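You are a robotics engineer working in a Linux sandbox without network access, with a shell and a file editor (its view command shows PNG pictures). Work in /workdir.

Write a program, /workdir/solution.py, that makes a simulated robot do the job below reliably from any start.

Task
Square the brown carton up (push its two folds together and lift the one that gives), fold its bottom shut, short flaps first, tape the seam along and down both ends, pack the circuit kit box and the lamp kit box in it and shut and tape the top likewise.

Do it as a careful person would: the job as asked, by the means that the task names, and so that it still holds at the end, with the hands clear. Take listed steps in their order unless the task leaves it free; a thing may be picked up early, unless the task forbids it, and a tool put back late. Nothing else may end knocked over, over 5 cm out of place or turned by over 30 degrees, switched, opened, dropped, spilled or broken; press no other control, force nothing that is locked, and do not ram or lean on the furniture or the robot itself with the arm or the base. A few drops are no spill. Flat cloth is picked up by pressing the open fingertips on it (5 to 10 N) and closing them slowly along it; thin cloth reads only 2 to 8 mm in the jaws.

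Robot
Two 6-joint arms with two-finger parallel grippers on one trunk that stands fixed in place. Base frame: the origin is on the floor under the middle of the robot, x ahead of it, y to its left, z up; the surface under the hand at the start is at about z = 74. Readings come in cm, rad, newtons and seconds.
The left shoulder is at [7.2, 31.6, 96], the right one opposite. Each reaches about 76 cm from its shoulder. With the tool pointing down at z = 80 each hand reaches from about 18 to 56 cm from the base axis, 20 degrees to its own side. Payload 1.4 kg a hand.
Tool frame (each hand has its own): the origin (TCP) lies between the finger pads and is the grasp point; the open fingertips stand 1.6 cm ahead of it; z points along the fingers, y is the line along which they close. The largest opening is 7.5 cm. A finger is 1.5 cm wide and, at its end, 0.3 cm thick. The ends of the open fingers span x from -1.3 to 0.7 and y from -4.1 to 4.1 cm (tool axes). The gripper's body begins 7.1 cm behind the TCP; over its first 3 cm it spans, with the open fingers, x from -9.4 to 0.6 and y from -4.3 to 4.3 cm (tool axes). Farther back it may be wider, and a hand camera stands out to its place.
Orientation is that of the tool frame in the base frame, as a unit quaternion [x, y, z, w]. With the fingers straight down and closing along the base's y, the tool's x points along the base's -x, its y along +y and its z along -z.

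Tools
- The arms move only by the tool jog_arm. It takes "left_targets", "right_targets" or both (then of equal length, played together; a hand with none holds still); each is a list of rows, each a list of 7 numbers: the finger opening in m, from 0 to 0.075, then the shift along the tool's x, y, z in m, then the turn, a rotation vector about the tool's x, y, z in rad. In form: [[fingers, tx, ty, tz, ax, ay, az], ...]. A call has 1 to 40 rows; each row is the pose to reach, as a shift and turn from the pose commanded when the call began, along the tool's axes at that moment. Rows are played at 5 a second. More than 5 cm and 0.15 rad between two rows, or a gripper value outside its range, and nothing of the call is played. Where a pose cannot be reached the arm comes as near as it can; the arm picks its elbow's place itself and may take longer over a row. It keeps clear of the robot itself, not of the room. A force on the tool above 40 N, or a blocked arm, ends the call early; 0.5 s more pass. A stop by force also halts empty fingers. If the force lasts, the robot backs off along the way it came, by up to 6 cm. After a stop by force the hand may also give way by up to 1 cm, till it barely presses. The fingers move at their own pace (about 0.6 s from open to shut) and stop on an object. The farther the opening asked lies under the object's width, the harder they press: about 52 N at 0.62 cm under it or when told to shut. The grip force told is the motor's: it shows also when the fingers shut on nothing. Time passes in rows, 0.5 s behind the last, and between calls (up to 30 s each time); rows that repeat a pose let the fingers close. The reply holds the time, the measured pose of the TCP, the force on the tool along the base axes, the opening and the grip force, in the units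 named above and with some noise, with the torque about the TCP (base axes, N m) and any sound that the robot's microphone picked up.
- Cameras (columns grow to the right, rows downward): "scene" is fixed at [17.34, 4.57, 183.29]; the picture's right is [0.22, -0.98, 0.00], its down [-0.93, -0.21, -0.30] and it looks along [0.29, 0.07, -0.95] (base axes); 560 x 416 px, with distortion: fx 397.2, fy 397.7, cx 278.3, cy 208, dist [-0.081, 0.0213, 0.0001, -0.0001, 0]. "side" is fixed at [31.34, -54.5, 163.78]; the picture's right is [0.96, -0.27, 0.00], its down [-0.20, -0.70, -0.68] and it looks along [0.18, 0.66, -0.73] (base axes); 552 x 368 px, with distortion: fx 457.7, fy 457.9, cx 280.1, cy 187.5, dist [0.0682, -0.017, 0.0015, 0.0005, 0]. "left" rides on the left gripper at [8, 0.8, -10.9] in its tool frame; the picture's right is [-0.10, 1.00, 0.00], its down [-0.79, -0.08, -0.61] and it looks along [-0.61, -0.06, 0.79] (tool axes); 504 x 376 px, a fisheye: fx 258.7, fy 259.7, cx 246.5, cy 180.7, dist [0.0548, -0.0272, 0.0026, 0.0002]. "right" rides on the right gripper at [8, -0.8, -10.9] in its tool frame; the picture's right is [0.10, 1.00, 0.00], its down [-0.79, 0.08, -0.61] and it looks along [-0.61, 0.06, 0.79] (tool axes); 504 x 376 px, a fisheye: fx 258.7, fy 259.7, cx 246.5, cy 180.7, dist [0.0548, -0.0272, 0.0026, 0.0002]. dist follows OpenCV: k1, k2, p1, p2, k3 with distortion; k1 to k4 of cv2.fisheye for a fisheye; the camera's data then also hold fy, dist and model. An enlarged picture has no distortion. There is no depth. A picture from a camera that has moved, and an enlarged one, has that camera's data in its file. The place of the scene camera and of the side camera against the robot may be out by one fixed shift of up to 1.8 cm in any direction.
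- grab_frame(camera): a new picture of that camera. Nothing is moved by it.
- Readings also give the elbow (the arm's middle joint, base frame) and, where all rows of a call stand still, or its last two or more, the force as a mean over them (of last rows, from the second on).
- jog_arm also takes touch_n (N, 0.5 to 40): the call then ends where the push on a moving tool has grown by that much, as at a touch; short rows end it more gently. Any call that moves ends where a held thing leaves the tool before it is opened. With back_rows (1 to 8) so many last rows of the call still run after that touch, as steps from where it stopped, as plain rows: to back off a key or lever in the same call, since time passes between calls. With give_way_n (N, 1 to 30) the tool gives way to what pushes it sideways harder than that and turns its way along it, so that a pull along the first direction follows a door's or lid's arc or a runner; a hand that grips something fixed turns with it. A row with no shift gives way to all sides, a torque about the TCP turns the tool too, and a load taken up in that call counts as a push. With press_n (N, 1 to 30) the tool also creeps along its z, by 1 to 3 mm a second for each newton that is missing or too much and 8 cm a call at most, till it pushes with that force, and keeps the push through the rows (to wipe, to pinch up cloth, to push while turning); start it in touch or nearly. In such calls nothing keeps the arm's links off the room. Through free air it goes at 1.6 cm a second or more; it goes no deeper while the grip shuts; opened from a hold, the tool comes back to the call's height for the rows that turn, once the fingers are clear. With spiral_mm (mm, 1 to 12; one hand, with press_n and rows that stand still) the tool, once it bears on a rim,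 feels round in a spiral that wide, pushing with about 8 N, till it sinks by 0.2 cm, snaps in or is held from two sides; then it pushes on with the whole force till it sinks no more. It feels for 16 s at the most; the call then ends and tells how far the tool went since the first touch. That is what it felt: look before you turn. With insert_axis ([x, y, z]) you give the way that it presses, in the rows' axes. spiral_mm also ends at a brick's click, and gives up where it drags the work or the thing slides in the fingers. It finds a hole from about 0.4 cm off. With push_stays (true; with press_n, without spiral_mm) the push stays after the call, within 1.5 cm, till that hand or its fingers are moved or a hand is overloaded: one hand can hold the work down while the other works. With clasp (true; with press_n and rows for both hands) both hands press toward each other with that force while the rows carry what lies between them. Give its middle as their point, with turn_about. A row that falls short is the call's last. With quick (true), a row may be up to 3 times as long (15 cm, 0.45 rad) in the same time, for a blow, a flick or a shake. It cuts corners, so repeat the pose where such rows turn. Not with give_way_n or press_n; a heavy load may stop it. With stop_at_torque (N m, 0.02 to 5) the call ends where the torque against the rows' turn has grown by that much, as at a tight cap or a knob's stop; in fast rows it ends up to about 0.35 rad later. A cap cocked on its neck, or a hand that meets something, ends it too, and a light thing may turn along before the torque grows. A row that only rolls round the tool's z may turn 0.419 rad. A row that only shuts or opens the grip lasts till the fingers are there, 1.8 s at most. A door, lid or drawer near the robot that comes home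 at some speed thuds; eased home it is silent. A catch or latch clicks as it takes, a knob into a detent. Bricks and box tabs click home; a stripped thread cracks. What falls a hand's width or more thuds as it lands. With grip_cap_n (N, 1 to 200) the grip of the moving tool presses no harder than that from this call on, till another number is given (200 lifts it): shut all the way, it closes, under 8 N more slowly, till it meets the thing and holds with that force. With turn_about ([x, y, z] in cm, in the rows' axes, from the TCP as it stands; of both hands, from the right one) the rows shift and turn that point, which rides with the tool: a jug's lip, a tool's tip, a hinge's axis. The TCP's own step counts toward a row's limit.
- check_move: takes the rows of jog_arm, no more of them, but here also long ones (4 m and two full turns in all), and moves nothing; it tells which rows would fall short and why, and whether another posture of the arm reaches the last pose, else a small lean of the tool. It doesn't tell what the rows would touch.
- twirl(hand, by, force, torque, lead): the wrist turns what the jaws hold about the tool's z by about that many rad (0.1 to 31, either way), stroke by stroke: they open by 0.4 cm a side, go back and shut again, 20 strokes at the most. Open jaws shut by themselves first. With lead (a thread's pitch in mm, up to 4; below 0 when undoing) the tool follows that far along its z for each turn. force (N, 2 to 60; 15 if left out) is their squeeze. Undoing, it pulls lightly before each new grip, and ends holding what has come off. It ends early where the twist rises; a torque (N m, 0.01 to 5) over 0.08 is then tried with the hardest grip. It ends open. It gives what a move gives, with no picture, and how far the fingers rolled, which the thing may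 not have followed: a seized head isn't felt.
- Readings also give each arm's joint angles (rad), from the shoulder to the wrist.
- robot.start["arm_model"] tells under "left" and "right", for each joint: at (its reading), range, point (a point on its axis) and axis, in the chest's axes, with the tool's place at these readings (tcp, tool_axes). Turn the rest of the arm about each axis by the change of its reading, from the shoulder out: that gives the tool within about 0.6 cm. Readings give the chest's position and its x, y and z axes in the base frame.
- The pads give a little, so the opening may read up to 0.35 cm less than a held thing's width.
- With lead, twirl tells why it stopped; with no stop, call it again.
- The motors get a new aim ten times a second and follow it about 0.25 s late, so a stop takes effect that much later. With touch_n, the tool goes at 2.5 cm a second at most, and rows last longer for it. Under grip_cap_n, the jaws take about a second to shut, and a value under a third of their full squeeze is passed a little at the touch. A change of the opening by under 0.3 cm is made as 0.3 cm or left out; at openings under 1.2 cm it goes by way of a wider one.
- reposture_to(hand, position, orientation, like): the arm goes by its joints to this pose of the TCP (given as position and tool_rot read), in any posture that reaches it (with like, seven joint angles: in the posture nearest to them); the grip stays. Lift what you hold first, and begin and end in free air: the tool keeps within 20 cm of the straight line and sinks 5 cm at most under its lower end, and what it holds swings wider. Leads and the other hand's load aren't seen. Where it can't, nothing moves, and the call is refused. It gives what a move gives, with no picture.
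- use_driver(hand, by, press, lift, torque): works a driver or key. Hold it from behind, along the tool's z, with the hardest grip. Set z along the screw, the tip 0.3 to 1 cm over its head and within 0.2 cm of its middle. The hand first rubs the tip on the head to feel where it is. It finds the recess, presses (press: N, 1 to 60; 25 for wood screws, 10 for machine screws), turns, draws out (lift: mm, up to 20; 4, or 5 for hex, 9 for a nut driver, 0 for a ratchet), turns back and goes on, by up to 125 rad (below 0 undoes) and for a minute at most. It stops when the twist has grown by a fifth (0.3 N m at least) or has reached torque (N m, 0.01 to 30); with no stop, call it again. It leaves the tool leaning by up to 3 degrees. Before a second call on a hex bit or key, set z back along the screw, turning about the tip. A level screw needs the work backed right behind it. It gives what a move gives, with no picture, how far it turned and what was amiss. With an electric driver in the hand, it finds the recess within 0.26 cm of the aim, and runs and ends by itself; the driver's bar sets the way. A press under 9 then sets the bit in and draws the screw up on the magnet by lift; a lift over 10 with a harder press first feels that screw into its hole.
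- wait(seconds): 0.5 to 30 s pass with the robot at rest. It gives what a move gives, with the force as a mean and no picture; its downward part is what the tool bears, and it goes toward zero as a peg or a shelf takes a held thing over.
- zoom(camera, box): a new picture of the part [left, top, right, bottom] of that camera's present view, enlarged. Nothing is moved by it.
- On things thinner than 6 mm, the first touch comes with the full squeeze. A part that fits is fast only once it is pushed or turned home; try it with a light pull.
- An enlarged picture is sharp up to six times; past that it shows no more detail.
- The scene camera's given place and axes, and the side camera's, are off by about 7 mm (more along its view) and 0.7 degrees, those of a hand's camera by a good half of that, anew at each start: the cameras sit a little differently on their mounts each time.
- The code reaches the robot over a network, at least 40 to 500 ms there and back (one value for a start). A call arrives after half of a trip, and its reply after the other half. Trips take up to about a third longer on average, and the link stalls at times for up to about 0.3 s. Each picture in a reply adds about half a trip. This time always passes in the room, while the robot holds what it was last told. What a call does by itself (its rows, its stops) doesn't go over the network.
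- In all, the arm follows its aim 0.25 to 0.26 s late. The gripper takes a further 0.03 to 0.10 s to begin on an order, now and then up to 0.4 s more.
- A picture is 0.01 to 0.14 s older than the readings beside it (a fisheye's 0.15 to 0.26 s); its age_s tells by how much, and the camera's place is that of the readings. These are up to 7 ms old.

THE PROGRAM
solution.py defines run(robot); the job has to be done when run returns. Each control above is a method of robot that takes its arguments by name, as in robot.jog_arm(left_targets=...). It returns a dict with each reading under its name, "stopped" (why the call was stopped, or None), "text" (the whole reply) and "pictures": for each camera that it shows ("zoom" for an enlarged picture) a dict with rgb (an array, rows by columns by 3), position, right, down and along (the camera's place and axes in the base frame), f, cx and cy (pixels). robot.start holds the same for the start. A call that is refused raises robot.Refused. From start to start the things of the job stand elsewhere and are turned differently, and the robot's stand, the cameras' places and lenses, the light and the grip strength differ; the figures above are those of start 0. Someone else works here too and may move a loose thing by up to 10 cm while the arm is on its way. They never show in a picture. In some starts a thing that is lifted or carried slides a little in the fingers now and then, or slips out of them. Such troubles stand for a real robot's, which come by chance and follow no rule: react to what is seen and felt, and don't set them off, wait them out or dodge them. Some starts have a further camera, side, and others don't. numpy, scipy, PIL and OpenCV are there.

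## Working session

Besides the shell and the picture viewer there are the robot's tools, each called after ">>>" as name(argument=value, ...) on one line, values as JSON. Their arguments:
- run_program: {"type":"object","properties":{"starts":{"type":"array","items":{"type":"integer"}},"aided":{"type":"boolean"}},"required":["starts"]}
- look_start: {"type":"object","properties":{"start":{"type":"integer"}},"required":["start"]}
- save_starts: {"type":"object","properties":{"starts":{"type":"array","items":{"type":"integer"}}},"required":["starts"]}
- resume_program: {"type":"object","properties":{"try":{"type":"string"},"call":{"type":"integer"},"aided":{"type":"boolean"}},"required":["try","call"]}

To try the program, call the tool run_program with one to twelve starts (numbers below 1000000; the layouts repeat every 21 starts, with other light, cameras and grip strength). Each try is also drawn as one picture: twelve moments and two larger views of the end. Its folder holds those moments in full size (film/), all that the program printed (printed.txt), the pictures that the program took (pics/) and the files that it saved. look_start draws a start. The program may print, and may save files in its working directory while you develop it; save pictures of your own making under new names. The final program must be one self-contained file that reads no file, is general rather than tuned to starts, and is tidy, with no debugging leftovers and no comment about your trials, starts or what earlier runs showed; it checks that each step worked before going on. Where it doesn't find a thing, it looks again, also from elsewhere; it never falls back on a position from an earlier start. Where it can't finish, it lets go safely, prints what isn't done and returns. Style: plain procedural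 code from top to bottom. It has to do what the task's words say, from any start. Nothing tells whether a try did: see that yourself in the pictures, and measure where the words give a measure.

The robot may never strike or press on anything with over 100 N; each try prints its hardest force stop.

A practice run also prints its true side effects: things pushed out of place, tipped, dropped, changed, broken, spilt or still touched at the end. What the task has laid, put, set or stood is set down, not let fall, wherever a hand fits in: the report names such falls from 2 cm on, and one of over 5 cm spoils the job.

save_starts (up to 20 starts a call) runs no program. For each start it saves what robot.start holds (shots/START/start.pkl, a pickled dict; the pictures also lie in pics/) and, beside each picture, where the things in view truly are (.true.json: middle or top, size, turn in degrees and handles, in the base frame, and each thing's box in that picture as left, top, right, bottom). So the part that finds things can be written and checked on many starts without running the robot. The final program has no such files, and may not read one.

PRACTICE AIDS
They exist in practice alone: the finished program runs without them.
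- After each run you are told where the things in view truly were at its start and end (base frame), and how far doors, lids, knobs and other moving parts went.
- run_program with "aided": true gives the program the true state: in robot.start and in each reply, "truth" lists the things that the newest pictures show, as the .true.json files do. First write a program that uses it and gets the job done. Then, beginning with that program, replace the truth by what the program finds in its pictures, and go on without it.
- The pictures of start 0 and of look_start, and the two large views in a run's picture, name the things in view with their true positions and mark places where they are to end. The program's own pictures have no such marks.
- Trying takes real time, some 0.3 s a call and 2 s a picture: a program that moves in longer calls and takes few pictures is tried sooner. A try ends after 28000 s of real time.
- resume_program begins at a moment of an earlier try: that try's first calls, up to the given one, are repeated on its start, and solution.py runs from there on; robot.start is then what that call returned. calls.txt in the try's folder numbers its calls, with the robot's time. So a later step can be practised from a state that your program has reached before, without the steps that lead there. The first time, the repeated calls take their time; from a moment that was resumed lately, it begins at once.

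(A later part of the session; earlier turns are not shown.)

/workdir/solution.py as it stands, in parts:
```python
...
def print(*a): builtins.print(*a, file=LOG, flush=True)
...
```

```bash
cd /workdir; for f in old/src2/steps.py old/b/e27.py old/b/e28.py old/b/e29.py old/b/steps_tape.py old/b/e42.py; do echo "------ $f"; cat $f; done
```

```text
------ old/src2/steps.py
SIDE = {"left": -1, "right": 1}
def gun_at(W,s,h,lean,side=0):
    l=np.radians(lean)
    return W@frame([s,side,h],aimed([0,1,0],[-np.sin(l),0,-np.cos(l)]))
def gun_grasp(p,flip=0,along=-19.5): return frame([along,3.6,0],tool(0,p,180*flip))
def on_flap(W,hand,a,r=5.1,s=1.5):
    a=np.radians(a); k=SIDE[hand]
    return tip(at(W,[s,k*(7.6-r*np.sin(a)+.6*np.cos(a)),.2+r*np.cos(a)+.6*np.sin(a)]),tool(60,45) if k>0 else tool(-60,35))
def on_wall(W,hand,out,h=-2.5,s=3):
    return tip(at(W,[s,SIDE[hand]*(7.6+out),h]),tool(58,22,60) if hand=='right' else tool(-75,10,-90))
def across(W,h,g,s=3.5,f=0):
    T=W@tip([s,0,h],tool(165,35),(.6,0,1.6)); return T,g,lead('left',T,[0,0,-f])
Q=gun_grasp(55)
def gun_way(G,push=(0,0,0)):
    T=G@Q; return T,None,lead('right',T,UP*4.4,at(inv(Q),[-11.5,4.5,0]))+lead('right',T,push,at(inv(Q),[0,0,0]))
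def take_gun():
    g=S['truth']['red tape gun']; G=frame(g['centre'],rot("z",g['yaw']))@frame([14.15,-5.2,0]); S['mem']['gun']=G
    P=G@Q
    move(right=[(frame(UP*12)@P,5),frame(UP*4)@P]); move(right=P,step=1,hold=2); settle('right')
    move(right=(P,0,None),hold=4); show('grip','r')
    move(right=gun_way(frame(UP*10)@G),step=1.5,hold=2); show('lifted','r'); trims('right'); print(ARM['right']['torque'])
def trims(h):
    a=ARM[h]; P,A,T=chain(h,a['q']); tau=np.array([x@(a['torque']+np.cross(T[:3,3]-p,a['force'])/100) for p,x in zip(P,A)])
    print('      dq',f1(np.degrees(a['q']-joints(h,a['sent'])[0])),'trim',f1(np.degrees(a['trim'])),'tau',f1(tau,2))
def gun_true(W):
    g=S['truth']['red tape gun']; c,h=(at(inv(W),p) for p in (g['centre'],g['handles'][0]))
    d=h-c; l=np.degrees(np.arctan2(d[0],d[2]))-9.8; G=gun_at(np.eye(4),0,0,l)
    r=c-at(G,[-14.15,5.2,0]); r[1]=c[1]-d[1]*14.15/9.3
    m=inv(W)@ARM['right']['pose']@inv(Q)
    return f'roller true {f1(r)} l{l:.0f} read {f1(m[:3,3])} l{np.degrees(np.arctan2(-m[0,0],-m[2,0])):.0f}'
def push(W,hand,a,r,s=3):
    T=on_flap(W,hand,a,r,s); n=W[:3,:3]@[0,-SIDE[hand]*np.cos(np.radians(a)),-np.sin(np.radians(a))]
    return T,0,lead(hand,T,n*(a>0)*(25+a/6)/r)
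def astride(W,a,r=5.3,s=3,f=None,side=0,g=5.9):
    t=np.radians(a); spot=(.6,g/2+.2,1.6)
    T=W@tip([s,7.6-r*np.sin(t)+.3*np.cos(t),.2+r*np.cos(t)+.3*np.sin(t)],rot("x",-18)@tool(180,55),spot)
    n=np.array([0,-np.cos(t),-np.sin(t)])*(max(0,a-25)/1.5/r if f is None else f)+[0,-side,0]
    return T,g,lead('right',T,W[:3,:3]@n,spot)
def poke(W,a,r=6.0,s=3):
    t=np.radians(a)
    return tip(at(W,[s,-(7.6-r*np.sin(t)+.5*np.cos(t)),.2+r*np.cos(t)+.5*np.sin(t)]),tool(-62,12+max(a,0)*.35))

def gway(V,s,h,l,fs=0,fh=0): return gun_way(gun_at(V,s,h,l),V[:3,:3]@[fs,0,fh])
def glook(tag,top,cam=None,s=-11,rad=10):
    W=work(top,189)
    if cam: snap(cam,at(W,[s,0,-2]),rad)
    r=ARM['right']; print(f"[{S['n']}] {tag} {gun_true(W)} F{f1(r['force'],0)} c{f1(cframe()[0])} y{cframe()[1]:.0f}")
def gtrue(W):
    g=S['truth']['red tape gun']; c,h=(at(inv(W),p) for p in (g['centre'],g['handles'][0]))
    d=h-c; l=np.degrees(np.arctan2(d[0],d[2]))-9.8; G=gun_at(np.eye(4),0,0,l)
    r=c-at(G,[-14.15,5.2,0]); r[1]=c[1]-d[1]*14.15/9.3; G[:3,3]=r
    return G
------ old/b/e27.py
def run(robot):
    begin(robot); W=frame([43,-9,91.8],rot("z",189))
    def A(W,s,h,b,g,x0): return (W@tip([s,7.45-x0,h],rot("x",b)@tool(180,60),np.array([.6,g/2+.15,1.6])),g)
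    move(right=A(W,6,0,54,0,.3),turn=.04,hold=2); settle('right'); show('more','r'); parts()
    move(right=[A(W,6,h,b,g,x) for h,b,g,x in ((0,40,0,.3),(.2,28,0,.3),(.3,26,3,1.2),(5,26,3.5,3.5),(9,26,3.5,5.5))],step=1.5,turn=.08,hold=1); show('out','r'); parts()
    W=work(91.8,189); print(W[:3,3])
    def K(s,y,h): return tip(at(W,[s,y,h]),tool(-75,10,-90))
    def P(a,r=5.5,s=3):
        a=np.radians(a); return (tip(at(W,[s,7.6-r*np.sin(a)+.6*np.cos(a),.2+r*np.cos(a)+.6*np.sin(a)]),tool(60,45)),0)
    move(left=[K(3,-14,0),K(3,-10,-2.5)],right=[(frame(UP*5)@P(0)[0],0),P(0)]); move(left=K(3,-7.6,-2.5),right=P(15),step=1,hold=1); show('start'); parts()
    for a in (25,35,45,55,70,90):
        move(right=P(a),step=.7,hold=1); show(f'a{a}'); parts()
    settle('right',rounds=2); show('down'); parts(); snap('scene',W[:3,3],22)
------ old/b/e28.py
def run(robot):
    begin(robot); W=work(91.8,189); S['mem']['W']=W
    up=lambda T,h: (frame(UP*h)@T[0],)+T[1:]
    move(left=[on_wall(W,'left',6,0),on_wall(W,'left',2.5,-1.5)],right=[up(astride(W,0),5),astride(W,0)]); move(left=on_wall(W,'left',0,-1.5),right=astride(W,15),step=1,hold=1); show('start'); parts()
    move(right=[astride(W,a) for a in (30,45,60,75)]+[astride(W,90,f=12)],step=.8,hold=1); show('A down'); parts(); trims('right')
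    move(left=[on_wall(W,'left',3,-1.5),on_flap(W,'left',-25,6,3),on_flap(W,'left',-12,6,3)],hold=1); show('start'); parts()
    for way,side in (((0,15,30),4),((45,60),2),((75,90),0)):
        move(left=[push(W,'left',a,6-a/150) for a in way],right=astride(W,90,f=12,side=side),step=.8,hold=1); show('push'); parts(); trims('left'); trims('right')
    if min(ang('front bottom flap'),ang('back bottom flap'))<75 and 'seen' in S and S['last']['text']: return
    move(left=[on_flap(W,'left',a) for a in (70,50,30)]+[across(W,9,7.5),across(W,6,7.5)],right=[astride(W,a,f=0) for a in (70,50,30)]+[on_wall(W,'right',5,8),on_wall(W,'right',10,8)],hold=1); show('over'); parts()
    W=work(91.8,189); S['mem']['W']=W; settle('left')
    move(left=[across(W,3.8,7.5),across(W,2.2,5.6,f=8),across(W,.5,4.8,f=14)],step=.8,hold=2); show('landed','l'); parts(); trims('left')
    settle('left',rounds=1); show('held','l'); parts(); trims('left'); snap('scene',W[:3,3],18)
    if min(ang('front bottom flap'),ang('back bottom flap'))<75 and S['last']['text']: return
    take_gun()
    W=work(92.3,189); S['mem']['W']=W
    move(right=[gun_way(T@inv(Q)) for T in swing('right',ARM['right']['aim'],gun_at(W,-15,4,40,8)@Q)]+[gun_way(gun_at(W,-15,0,34)),gun_way(gun_at(W,-14.5,-2,25))],hold=2); show('ready'); trims('right')
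    snap('scene',at(W,[-10,0,6]),22); print(gun_true(W)); parts(); snap('side',at(W,[-12,0,0]),12); snap('right')
------ old/b/e29.py
def run(robot):
    begin(robot); W=work(91.8,189); S['mem']['W']=W
    move(left=[on_wall(W,'left',3,-1.5),poke(W,-25),poke(W,-10)],hold=1); settle('left'); show('start'); parts()
    for a,side in ((10,4),(25,4),(40,3),(55,2),(70,1),(88,0)):
        T=poke(W,a,6-a/150)
        move(left=(T,0,None),right=astride(W,90,f=12,side=side),step=.8,hold=1); settle('left',rounds=2,within=.3); show('push'); parts(); trims('left')
    if min(ang('front bottom flap'),ang('back bottom flap'))<75 and 'seen' in S and S['last']['text']: return
    move(left=[on_flap(W,'left',a) for a in (70,50,30)]+[across(W,9,7.5),across(W,6,7.5)],right=[astride(W,a,f=0) for a in (70,50,30)]+[on_wall(W,'right',5,8),on_wall(W,'right',10,8)],hold=1); show('over'); parts()
    W=work(91.8,189); S['mem']['W']=W; settle('left')
    move(left=[across(W,3.8,7.5),across(W,2.2,5.6,f=8),across(W,.5,4.8,f=14)],step=.8,hold=2); show('landed','l'); parts(); trims('left')
    settle('left',rounds=1); show('held','l'); parts(); trims('left'); snap('scene',W[:3,3],18)
    if min(ang('front bottom flap'),ang('back bottom flap'))<75 and S['last']['text']: return
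    take_gun()
    W=work(92.3,189); S['mem']['W']=W
    move(right=[gun_way(T@inv(Q)) for T in swing('right',ARM['right']['aim'],gun_at(W,-15,4,40,8)@Q)]+[gun_way(gun_at(W,-15,0,34)),gun_way(gun_at(W,-14.5,-2,25))],hold=2); show('ready'); trims('right')
    snap('scene',at(W,[-10,0,6]),22); print(gun_true(W)); parts(); snap('side',at(W,[-12,0,0]),12); snap('right')
------ old/b/steps_tape.py


# ---------------------------------------------------------------- taping

GRASP = frame([-19.0, 3.6, 0], tool(0, 72))
ROLLER = inv(GRASP)[:3, 3]
GUN_LOAD = (4.4, at(inv(GRASP), [-11.5, 4.5, 0]))


def gun_at(W, s, h, lean, side=0.0):
    """The gun with its roller at a place by the seam and its handle leaning toward the robot."""
    return W @ frame([s, side, h], rot("y", lean) @ [[0, -1, 0], [0, 0, 1], [-1, 0, 0]])


def rolling(W, s, h, lean, along=0.0, up=0.0):
    return gun_at(W, s, h, lean) @ GRASP, None, W[:3, :3] @ [along, 0, up], ROLLER


def across(W, h, opening, press=0.0):
    return W @ tip([3.5, 0, h], tool(165, 35), (0.6, 0, 1.6)), opening, -press * UP


def take_gun(G):
    P = G @ GRASP
    move(right=[(frame(12 * UP) @ P, 5), frame(4 * UP) @ P], fresh=True)
    move(right=P, step=1, hold=2)
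    settle("right")
    move(right=(P, 0), hold=4)
    ARM["right"]["load"] = GUN_LOAD
    move(right=frame(10 * UP) @ P, step=1.5, hold=1, fresh=True)


def return_gun(G):
    P = G @ GRASP
    move(right=swing("right", ARM["right"]["aim"], frame(14 * UP) @ P) + [frame(2.5 * UP) @ P], hold=1, fresh=True)
    settle("right", rounds=2)
    move(right=frame(-0.2 * UP) @ P, step=0.5, hold=1)
    ARM["right"]["load"] = (0.0, np.zeros(3))
    move(right=frame(-0.2 * UP) @ P, hold=1)
    move(right=(frame(-0.2 * UP) @ P, 5), hold=4)
    move(right=[frame(3 * UP) @ P, frame(14 * UP) @ P], step=2, fresh=True)


def tape(W):
    top=W[2,3]
    V = W @ frame([-0.8, 0.8, 1.0])
    R = W[:3, :3]
    lean = next((l for l in range(12, 26) if margin("right", gun_at(V, -13.6, -3.6, l) @ GRASP) > 5), 26)
    deep = min(3.8, 56 / lean); print(lean,deep)
    T = gun_at(V, -14, 1, 32) @ GRASP
    move(right=swing("right", ARM["right"]["aim"], aside("right", T, -18)) + swing("right", aside("right", T, -18), T, 3) + [rolling(V, -14, -deep, lean + 4)], hold=1)
    move(right=rolling(V, -13.3, -deep, lean), step=0.5, hold=1, learn=HANDS)
    settle("right", rounds=2, within=0.3); glook('ready',top)
    move(right=rolling(V, -12.3, -deep, lean, 3), step=0.4, hold=2); glook('wall',top)
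    move(right=rolling(V, -12.3, -deep / 2, lean + 2, 3), step=0.4, hold=1, learn=HANDS); glook('wall',top)
    move(right=rolling(V, -12.3, 0, lean + 8, 3), step=0.4, hold=1, learn=HANDS); glook('up',top)
    move(right=rolling(V, -11.4, 1.6, 26), step=0.4, hold=1, learn=HANDS); glook('over',top)
    move(right=rolling(V, -8, 1.5, 28), step=0.4, hold=1, learn=HANDS); glook('over',top)
    move(right=rolling(V, -7.5, 1.2, 28, 0, -6), step=0.4, hold=1, learn=HANDS); glook('press',top)
    move(left=[shifted("left", R @ [3, -2, 2.5]), shifted("left", R @ [6, -14, 6])], fresh=True)
    move(left=swing("left", ARM["left"]["aim"], tip(at(W, [2, -20, 10]), tool(-60, 45)), 3))
    V = W @ frame([-0.3, 0.8, 0.7])
    for s, lean in ((-2, 36), (3, 42), (7, 45)):
        move(right=rolling(V, s, 1.2, lean, 0, -6), step=0.6, hold=1, learn=HANDS); glook('top',top)
    T = tip(at(W, [-4, 0, 0]), tool(-50, 48))
    move(left=[(frame(5 * UP) @ T, 3), frame(1.0 * UP) @ T])
    settle("left", rounds=2)
    move(left=(T, 3, -12 * UP), step=0.6, hold=1); settle("left", rounds=1); glook('held',top); parts(); trims('left')
    move(right=rolling(V, 10.5, 1.2, 48, 0, -4), step=0.5, hold=1, learn=HANDS); glook('edge',top)
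    move(right=rolling(V, 13.2, 1.0, 50), step=0.4, hold=1, learn=HANDS); settle("right", rounds=2, within=0.5); glook('corner',top)
    move(right=rolling(V, 13.0, -0.6, 53), step=0.4, hold=1); glook('corner',top)
    move(right=rolling(V, 12.2, -1, 53, -5), step=0.4, hold=1, learn=HANDS); glook('wall',top)
    for h in (-3.5, -6.5):
        move(right=rolling(V, 12.2, h, 53, -5), step=0.4, hold=1, learn=HANDS); glook('down',top)
    STATE["heard"] = ""
    for lean in (46, 40, 34):
        move(right=rolling(V, 12.3, -6.5, lean, -7), step=0.4, turn=0.04, hold=1, learn=HANDS); glook('tilt',top)
        if "snap" in STATE["heard"]:
            break
    T = gun_at(V, 12, 4, 46) @ GRASP
    move(right=[rolling(V, 14, -5, 42), rolling(V, 13.5, 2, 46), T], step=1, fresh=True)
    move(right=swing("right", T, aside("right", T, -25), 3))
    move(left=[shifted("left", 4 * UP), shifted("left", R @ [0, -14, 8])], fresh=True)
------ old/b/e42.py
def clasp(W, s, z, out=0.0, force=0.0):
    return {hand: (W @ tip([s, k * (7.7 + out), z - W[2, 3]], tool(-125 * k, 30, 62 * k)), 0.0, -k * force * W[:3, 1]) for hand, k in zip(HANDS, (-1, 1))}
def both(ways):
    return {hand: [way[hand] for way in ways] for hand in HANDS}
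def tell(tag,W):
    T=S['truth']; a,b=T['brown carton'],T['brown carton back wall']; L,R=ARM['left'],ARM['right']
    print(S['n'],tag,'tips',[f1(at(inv(W)@x['pose'],[-.3,0,1.6])+[0,0,W[2,3]]) for x in (L,R)],'walls',a['centre'],b['centre'],'ax',b['axis'],'z',a['foot_top_z'],'F',f1(L['force'],0),f1(R['force'],0))
def run(robot):
    begin(robot); snap('scene'); W=work(91.9,189); F=12; print(W[:3,3]); parts()
    a=clasp(W,-3,83.4,3); move(**{h:[(T,0) for T in swing(h,ARM[h]['aim'],frame(8*UP)@a[h][0],6)]+[a[h]] for h in HANDS},fresh=True)
    print('margin',[(a[h][0][:3,:3].T@W[:3,1],clear(h,a[h][0],0),(balls(h,a[h][0],0)[:,2]-balls(h,a[h][0],0)[:,3])[-7]) for h in HANDS])
    move(**both([clasp(W,-3,83.4,1)]),hold=1,fresh=True); settle(*HANDS,rounds=1,within=.3)
    move(**both([clasp(W,-3,83.4,0),clasp(W,-3,83.4,0,F)]),step=.6,hold=2); tell('clasped',W)
    for i,(s,z) in enumerate(((-2,86),(-2,89),(-3,92.5),(-6,92.5),(-6,92.5),(-2,89.5),(2,87),(5,84.5),(6,82.8))):
        move(**both([clasp(W,s,z,0,F)]),step=.6,hold=1); 
        if i%2==0 or i==3: snap('side',at(W,[0,0,-6]),26)
        tell('up',W)
    move(**both([clasp(W,6,82.4,0,F),clasp(W,6,82.4,0,0),clasp(W,6,82.4,3)]),step=.6); snap('scene',at(W,[0,0,-6]),26); tell('end',W); parts()
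```

```bash
cd /workdir; cat s1.py; ls; ls old old/b old/src2
```

```text
import os
_src=''.join(open('/workdir/src/'+f).read() for f in open('/workdir/src/ORDER').read().split()); os.chdir('/tmp'); exec(_src)
import builtins; print=builtins.print
def states(d):
    out={}
    with open('/workdir/'+d+'/states.pkl','rb') as f:
        while True:
            try: st=pickle.load(f); out[st['n']]=st
            except EOFError: return out
def rechroma(pics):
    for p in pics:
        logs=np.log(cv2.GaussianBlur(p["rgb"].astype(np.float32), (0, 0), 1.0) + 4); p['chroma']=logs[..., ::2] - logs[..., 1:2]
def overlay(pics,parts,out='/workdir/v/a.jpg',cols=4,w=400):
    ims=[]
    for p in pics:
        im=np.clip(p['rgb'][...,::-1]*1.3,0,255).astype(np.uint8).copy()
        for c,f in parts:
            i,n,o,_=outline(p,c,f,10); xy=project(p,dots(f))[i]
            for a,b,d in zip(xy,n,o): cv2.line(im,tuple(a.astype(int)),tuple((a+b*d*4).astype(int)),(255,0,0),2); cv2.circle(im,tuple(a.astype(int)),2,(255,255,255),-1)
        ims.append(cv2.resize(im,(w,w*3//4),interpolation=cv2.INTER_AREA))
    ims+= [ims[0]*0]*(-len(ims)%cols)
    cv2.imwrite(out,np.vstack([np.hstack(ims[i:i+cols]) for i in range(0,len(ims),cols)]))
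def true_places(truth):
    c=truth['brown carton']; y=np.radians(c['yaw']); g=truth['red tape gun']
    return np.array([[c['centre'][0]+7.5*np.cos(y),c['centre'][1]+7.5*np.sin(y),c['yaw']]]+[(*truth[n]['centre'][:2],truth[n]['yaw']) for n in ('circuit kit box','lamp kit box')]+[[*at(placed(*g['centre'][:2],g['yaw']),[14.15,-5.2,0])[:2],g['yaw']]])
ba1.py
ba2.py
ba3.py
ba4.py
ba5.py
dry.py
e43.py
e44.py
e45.py
e46.py
last.sh
lay.py
lay2.py
lay3.py
layouts.pkl
mk.sh
mont.py
old
pics
rect.py
runs
s1.py
sheet.py
shots
solution.py
src
start0
top.py
v
old:
b
e1.py
e10.py
e11.py
e12.py
e13.py
e14.py
e15.py
e16.py
e17.py
e18.py
e19.py
e2.py
e20.py
e21.py
e22.py
e23.py
e24.py
e25.py
e3.py
e4.py
e5.py
e6.py
e7.py
e8.py
e9.py
fkcheck.py
src
src2
t1.py

old/b:
dev_old.py
e26.py
e27.py
e28.py
e29.py
e30.py
e31.py
e32.py
e33.py
e34.py
e35.py
e36.py
e37.py
e38.py
e39.py
e40.py
e41.py
e42.py
sight_sift.py
steps_tape.py

old/src2:
ORDER
dev.py
kin.py
motion.py
steps.py
```

View /workdir/start0/pics/000_scene.png

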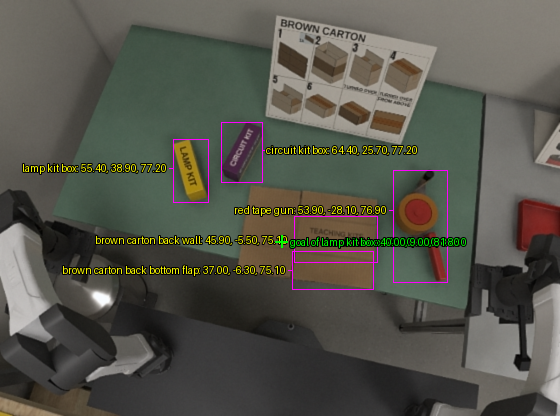

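```bash
cd /workdir; sed -n 420,440p runs/037_start2/solution.py; python3 - <<'P'
import pickle,numpy as np
L=pickle.load(open('layouts.pkl','rb'))
for i in range(21):
    p=L[i]['places']; print(i,*[f"{k[:4]} {v[0]:.0f},{v[1]:.0f},{v[2]:.0f} |" for k,v in p.items()])
P
cat runs/071_start2/log.txt; ls runs/071_start2; cat runs/071_start2/printed.txt
```

```text
    def O(a,r,b,g,dz=0,s=6):
        a=np.radians(a)
        return (W@tip([s,7.6-r*np.sin(a)+.2*np.cos(a),.2+r*np.cos(a)+.2*np.sin(a)+dz],rot("x",b)@tool(180,60),np.array([.6,-g/2,1.6])),g)
    move(right=[O(50,.5,48,1.2),O(52,1.5,48,2.2),O(56,4.3,48,2.4)],step=.7,hold=1); show('up'); parts()
    move(right=[O(66,4.3,30,3.8),O(76,4.3,10,5)],step=1,turn=.06,hold=1); show('unrolled'); parts()
    move(right=[O(90,4.5,0,5),O(90,4.5,-8,5,-.8)],step=.5,turn=.06,hold=2); show('A down','r'); parts()
    R0=ARM['right']['aim']
    def K(s,y,h): return tip(at(W,[s,y,h]),tool(58,22,60))
    move(right=[frame(W[:3,:3]@[0,2,4])@R0,frame(W[:3,:3]@[0,5,8])@R0,(K(5,13,4),0),K(3.5,10,-3.5),K(3.5,7.3,-3.5)],left=[shifted('left',W[:3,:3]@[0,-4,2]),frame([38,14,W[2,3]+8],tool(-40,35,-30))],hold=1); show('block'); parts()
    move(left=[H(W,-10.5,11,15,7.5),H(W,-10.5,5,15,7.5)],hold=1)
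    move(left=[H(W,-6,5,15,7.5),H(W,-4,4.3,15,7.5),H(W,-3,3.4,12,7.5)],step=1,hold=2); show('B45'); parts()
    move(left=[H(W,-3.4,2,0,7.5)],step=.7,hold=2); settle('left',rounds=1); show('both'); parts()
    move(left=[H(W,-3.4,.5,0,7.5)+(None,)],step=.7,hold=2)
    for i in range(3): settle('left',rounds=1); show('down'); parts()
    move(right=[K(5,12,-2),K(4,18,6)],hold=1); show('alone'); parts(); snap('scene',W[:3,3],22); snap('side',W[:3,3],22)
def H(W,y,h,b,g,s=3.5): return (W@tip([s,y,h],rot("x",b)@tool(160,50),np.array([.6,g/2,1.6])),g)
Q=gun_grasp(55)
def take_gun():
    g=S['truth']['red tape gun']; G=frame(g['centre'],rot("z",g['yaw']))@frame([14.15,-5.2,0]); S['mem']['gun']=G
    P=G@Q
    move(right=[(frame(UP*12)@P,5),frame(UP*4)@P]); move(right=P,step=1,hold=2); settle('right')
0 cart 45,2,-85 | circ 64,26,-12 | lamp 55,39,-149 | tape 69,-28,21 |
1 cart 54,-17,-59 | circ 51,13,169 | lamp 48,25,20 | tape 73,-49,10 |
2 cart 46,-2,-104 | circ 49,32,18 | lamp 46,47,-130 | tape 69,-31,16 |
3 cart 47,2,-90 | circ 50,28,2 | lamp 50,36,173 | tape 65,-32,10 |
4 cart 47,-8,-116 | circ 53,20,-151 | lamp 56,34,31 | tape 64,-42,13 |
5 cart 47,-7,-100 | circ 50,19,28 | lamp 60,35,144 | tape 69,-33,35 |
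6 cart 52,7,-90 | circ 58,32,-2 | lamp 51,44,-52 | tape 70,-27,10 |
7 cart 52,-3,-90 | circ 60,20,-3 | lamp 52,42,51 | tape 70,-37,10 |
8 cart 55,12,-24 | circ 44,34,-5 | lamp 50,45,-23 | tape 67,-27,-6 |
9 cart 42,-8,-90 | circ 50,18,165 | lamp 42,36,-128 | tape 60,-42,10 |
10 cart 51,-5,-82 | circ 64,23,174 | lamp 50,36,179 | tape 72,-38,10 |
11 cart 53,1,-87 | circ 38,38,106 | lamp 49,44,90 | tape 61,-34,-13 |
12 cart 48,3,-106 | circ 46,27,0 | lamp 38,42,-58 | tape 61,-28,20 |
13 cart 47,-3,-90 | circ 50,23,2 | lamp 50,36,103 | tape 65,-37,10 |
14 cart 50,-24,-114 | circ 66,0,-42 | lamp 78,13,-180 | tape 48,-58,-24 |
15 cart 48,1,-94 | circ 54,28,2 | lamp 49,42,40 | tape 67,-33,10 |
16 cart 45,-24,-117 | circ 67,-9,-42 | lamp 74,3,123 | tape 47,-59,-15 |
17 cart 49,-10,-110 | circ 51,18,-10 | lamp 62,30,146 | tape 70,-40,15 |
18 cart 44,11,-124 | circ 42,37,-15 | lamp 47,53,-13 | tape 68,-17,31 |
19 cart 50,-8,-91 | circ 53,18,-11 | lamp 47,32,-36 | tape 73,-34,24 |
20 cart 50,1,-99 | circ 60,30,12 | lamp 44,47,-91 | tape 72,-27,25 |
[60] STOP stopped in row 3 (left hand): the force on the tool passed its limit at 42 N (the readings are from after the stop); the commanded pose is now the mea
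[62] STOP stopped in row 3 (left hand): the force on the tool passed its limit at 45 N (the readings are from after the stop); the commanded pose is now the mea
near L -18.56,1.15,3.18 R 18.87,-2.09,0.93 d 37.63 F -2,-6,15 0,-1,0
touch L -17.79,0.66,2.47 R 16.85,-1.94,1.14 d 34.76 F -8,-5,26 2,-3,2
squeeze L -15.39,-0.39,3.78 R 13.10,-2.30,1.56 d 28.64 F -6,-1,22 1,-4,-1
[65]  c 48.0,2.0,74.7 y-88 t0 wall 2 2 b(lrfb) 0 0 0 0 t(lrfb) 0 - 0 0
lift L -14.07,-1.33,4.44 R 10.55,-2.21,4.30 d 24.64 F -4,2,19 -0,1,-4
[67]  c 48.0,2.0,74.7 y-88 t0 wall 2 2 b(lrfb) 0 0 0 0 t(lrfb) 0 - 0 0
lift L -14.01,-1.47,4.55 R 9.23,-2.39,7.74 d 23.48 F -4,3,18 1,0,-4
[69]  c 48.0,2.0,74.7 y-88 t0 wall 2 2 b(lrfb) 0 0 0 0 t(lrfb) 0 - 0 0
[70]  c 48.0,2.0,74.7 y-88 t0 wall 2 2 b(lrfb) 0 0 0 0 t(lrfb) 0 - 0 0
45 L -14.49,-1.10,4.30 R 9.84,-2.49,9.63 d 24.95 F 4,4,18 -0,-1,-2
[72]  c 48.0,2.0,74.7 y-88 t0 wall 2 2 b(lrfb) 0 0 0 0 t(lrfb) 0 - 0 0
65 L -14.70,-1.05,4.17 R 6.67,-2.26,12.86 d 23.1 F 6,1,20 3,-7,-1
[74]  c 48.0,2.0,74.7 y-88 t0 wall 2 2 b(lrfb) 0 0 0 0 t(lrfb) 0 - 0 0
85 L -14.83,-1.04,4.09 R 2.16,-2.19,14.31 d 19.86 F 8,3,22 5,-8,-1
[76]  c 48.0,2.0,74.7 y-88 t0 wall 2 2 b(lrfb) 0 0 0 0 t(lrfb) 0 - 0 0
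100 L -14.99,-1.00,4.01 R -1.56,-2.22,14.12 d 16.86 F 7,1,21 4,-5,-1
[78]  c 48.0,2.0,74.7 y-88 t0 wall 2 2 b(lrfb) 0 0 0 0 t(lrfb) 0 - 0 0
left L -28.08,-1.78,17.04 R 0.15,-2.67,13.31 d 28.49 F 1,0,-3 2,-5,0
[80]  c 48.0,2.0,74.7 y-88 t0 wall 2 2 b(lrfb) 0 0 0 0 t(lrfb) 0 - 0 0
118 L -28.02,-2.19,17.02 R -4.16,-2.71,11.65 d 24.47 F -0,2,-2 8,-9,-2
[82]  c 48.0,2.0,74.7 y-88 t0 wall 2 2 b(lrfb) 0 0 0 0 t(lrfb) 0 - 0 0
!! [82] right margin 0.8 clear 9.6 [44. 70. 22. 69.  1. 40.]
135 L -28.03,-2.18,17.04 R -7.75,-2.71,9.12 d 21.79 F 0,2,-1 4,-3,2
[84]  c 48.0,2.0,74.7 y-88 t0 wall 2 2 b(lrfb) 0 0 0 0 t(lrfb) 0 - 0 0
!! [84] right margin 1.9 clear 10.4 [43. 67. 27. 67.  1. 39.]
[86] end c 48.0,2.0,74.7 y-88 t0 wall 2 2 b(lrfb) 0 0 0 0 t(lrfb) 0 - 0 0
calls.txt
film
film.png
log.txt
pics
printed.txt
solution.py
states.pkl
```

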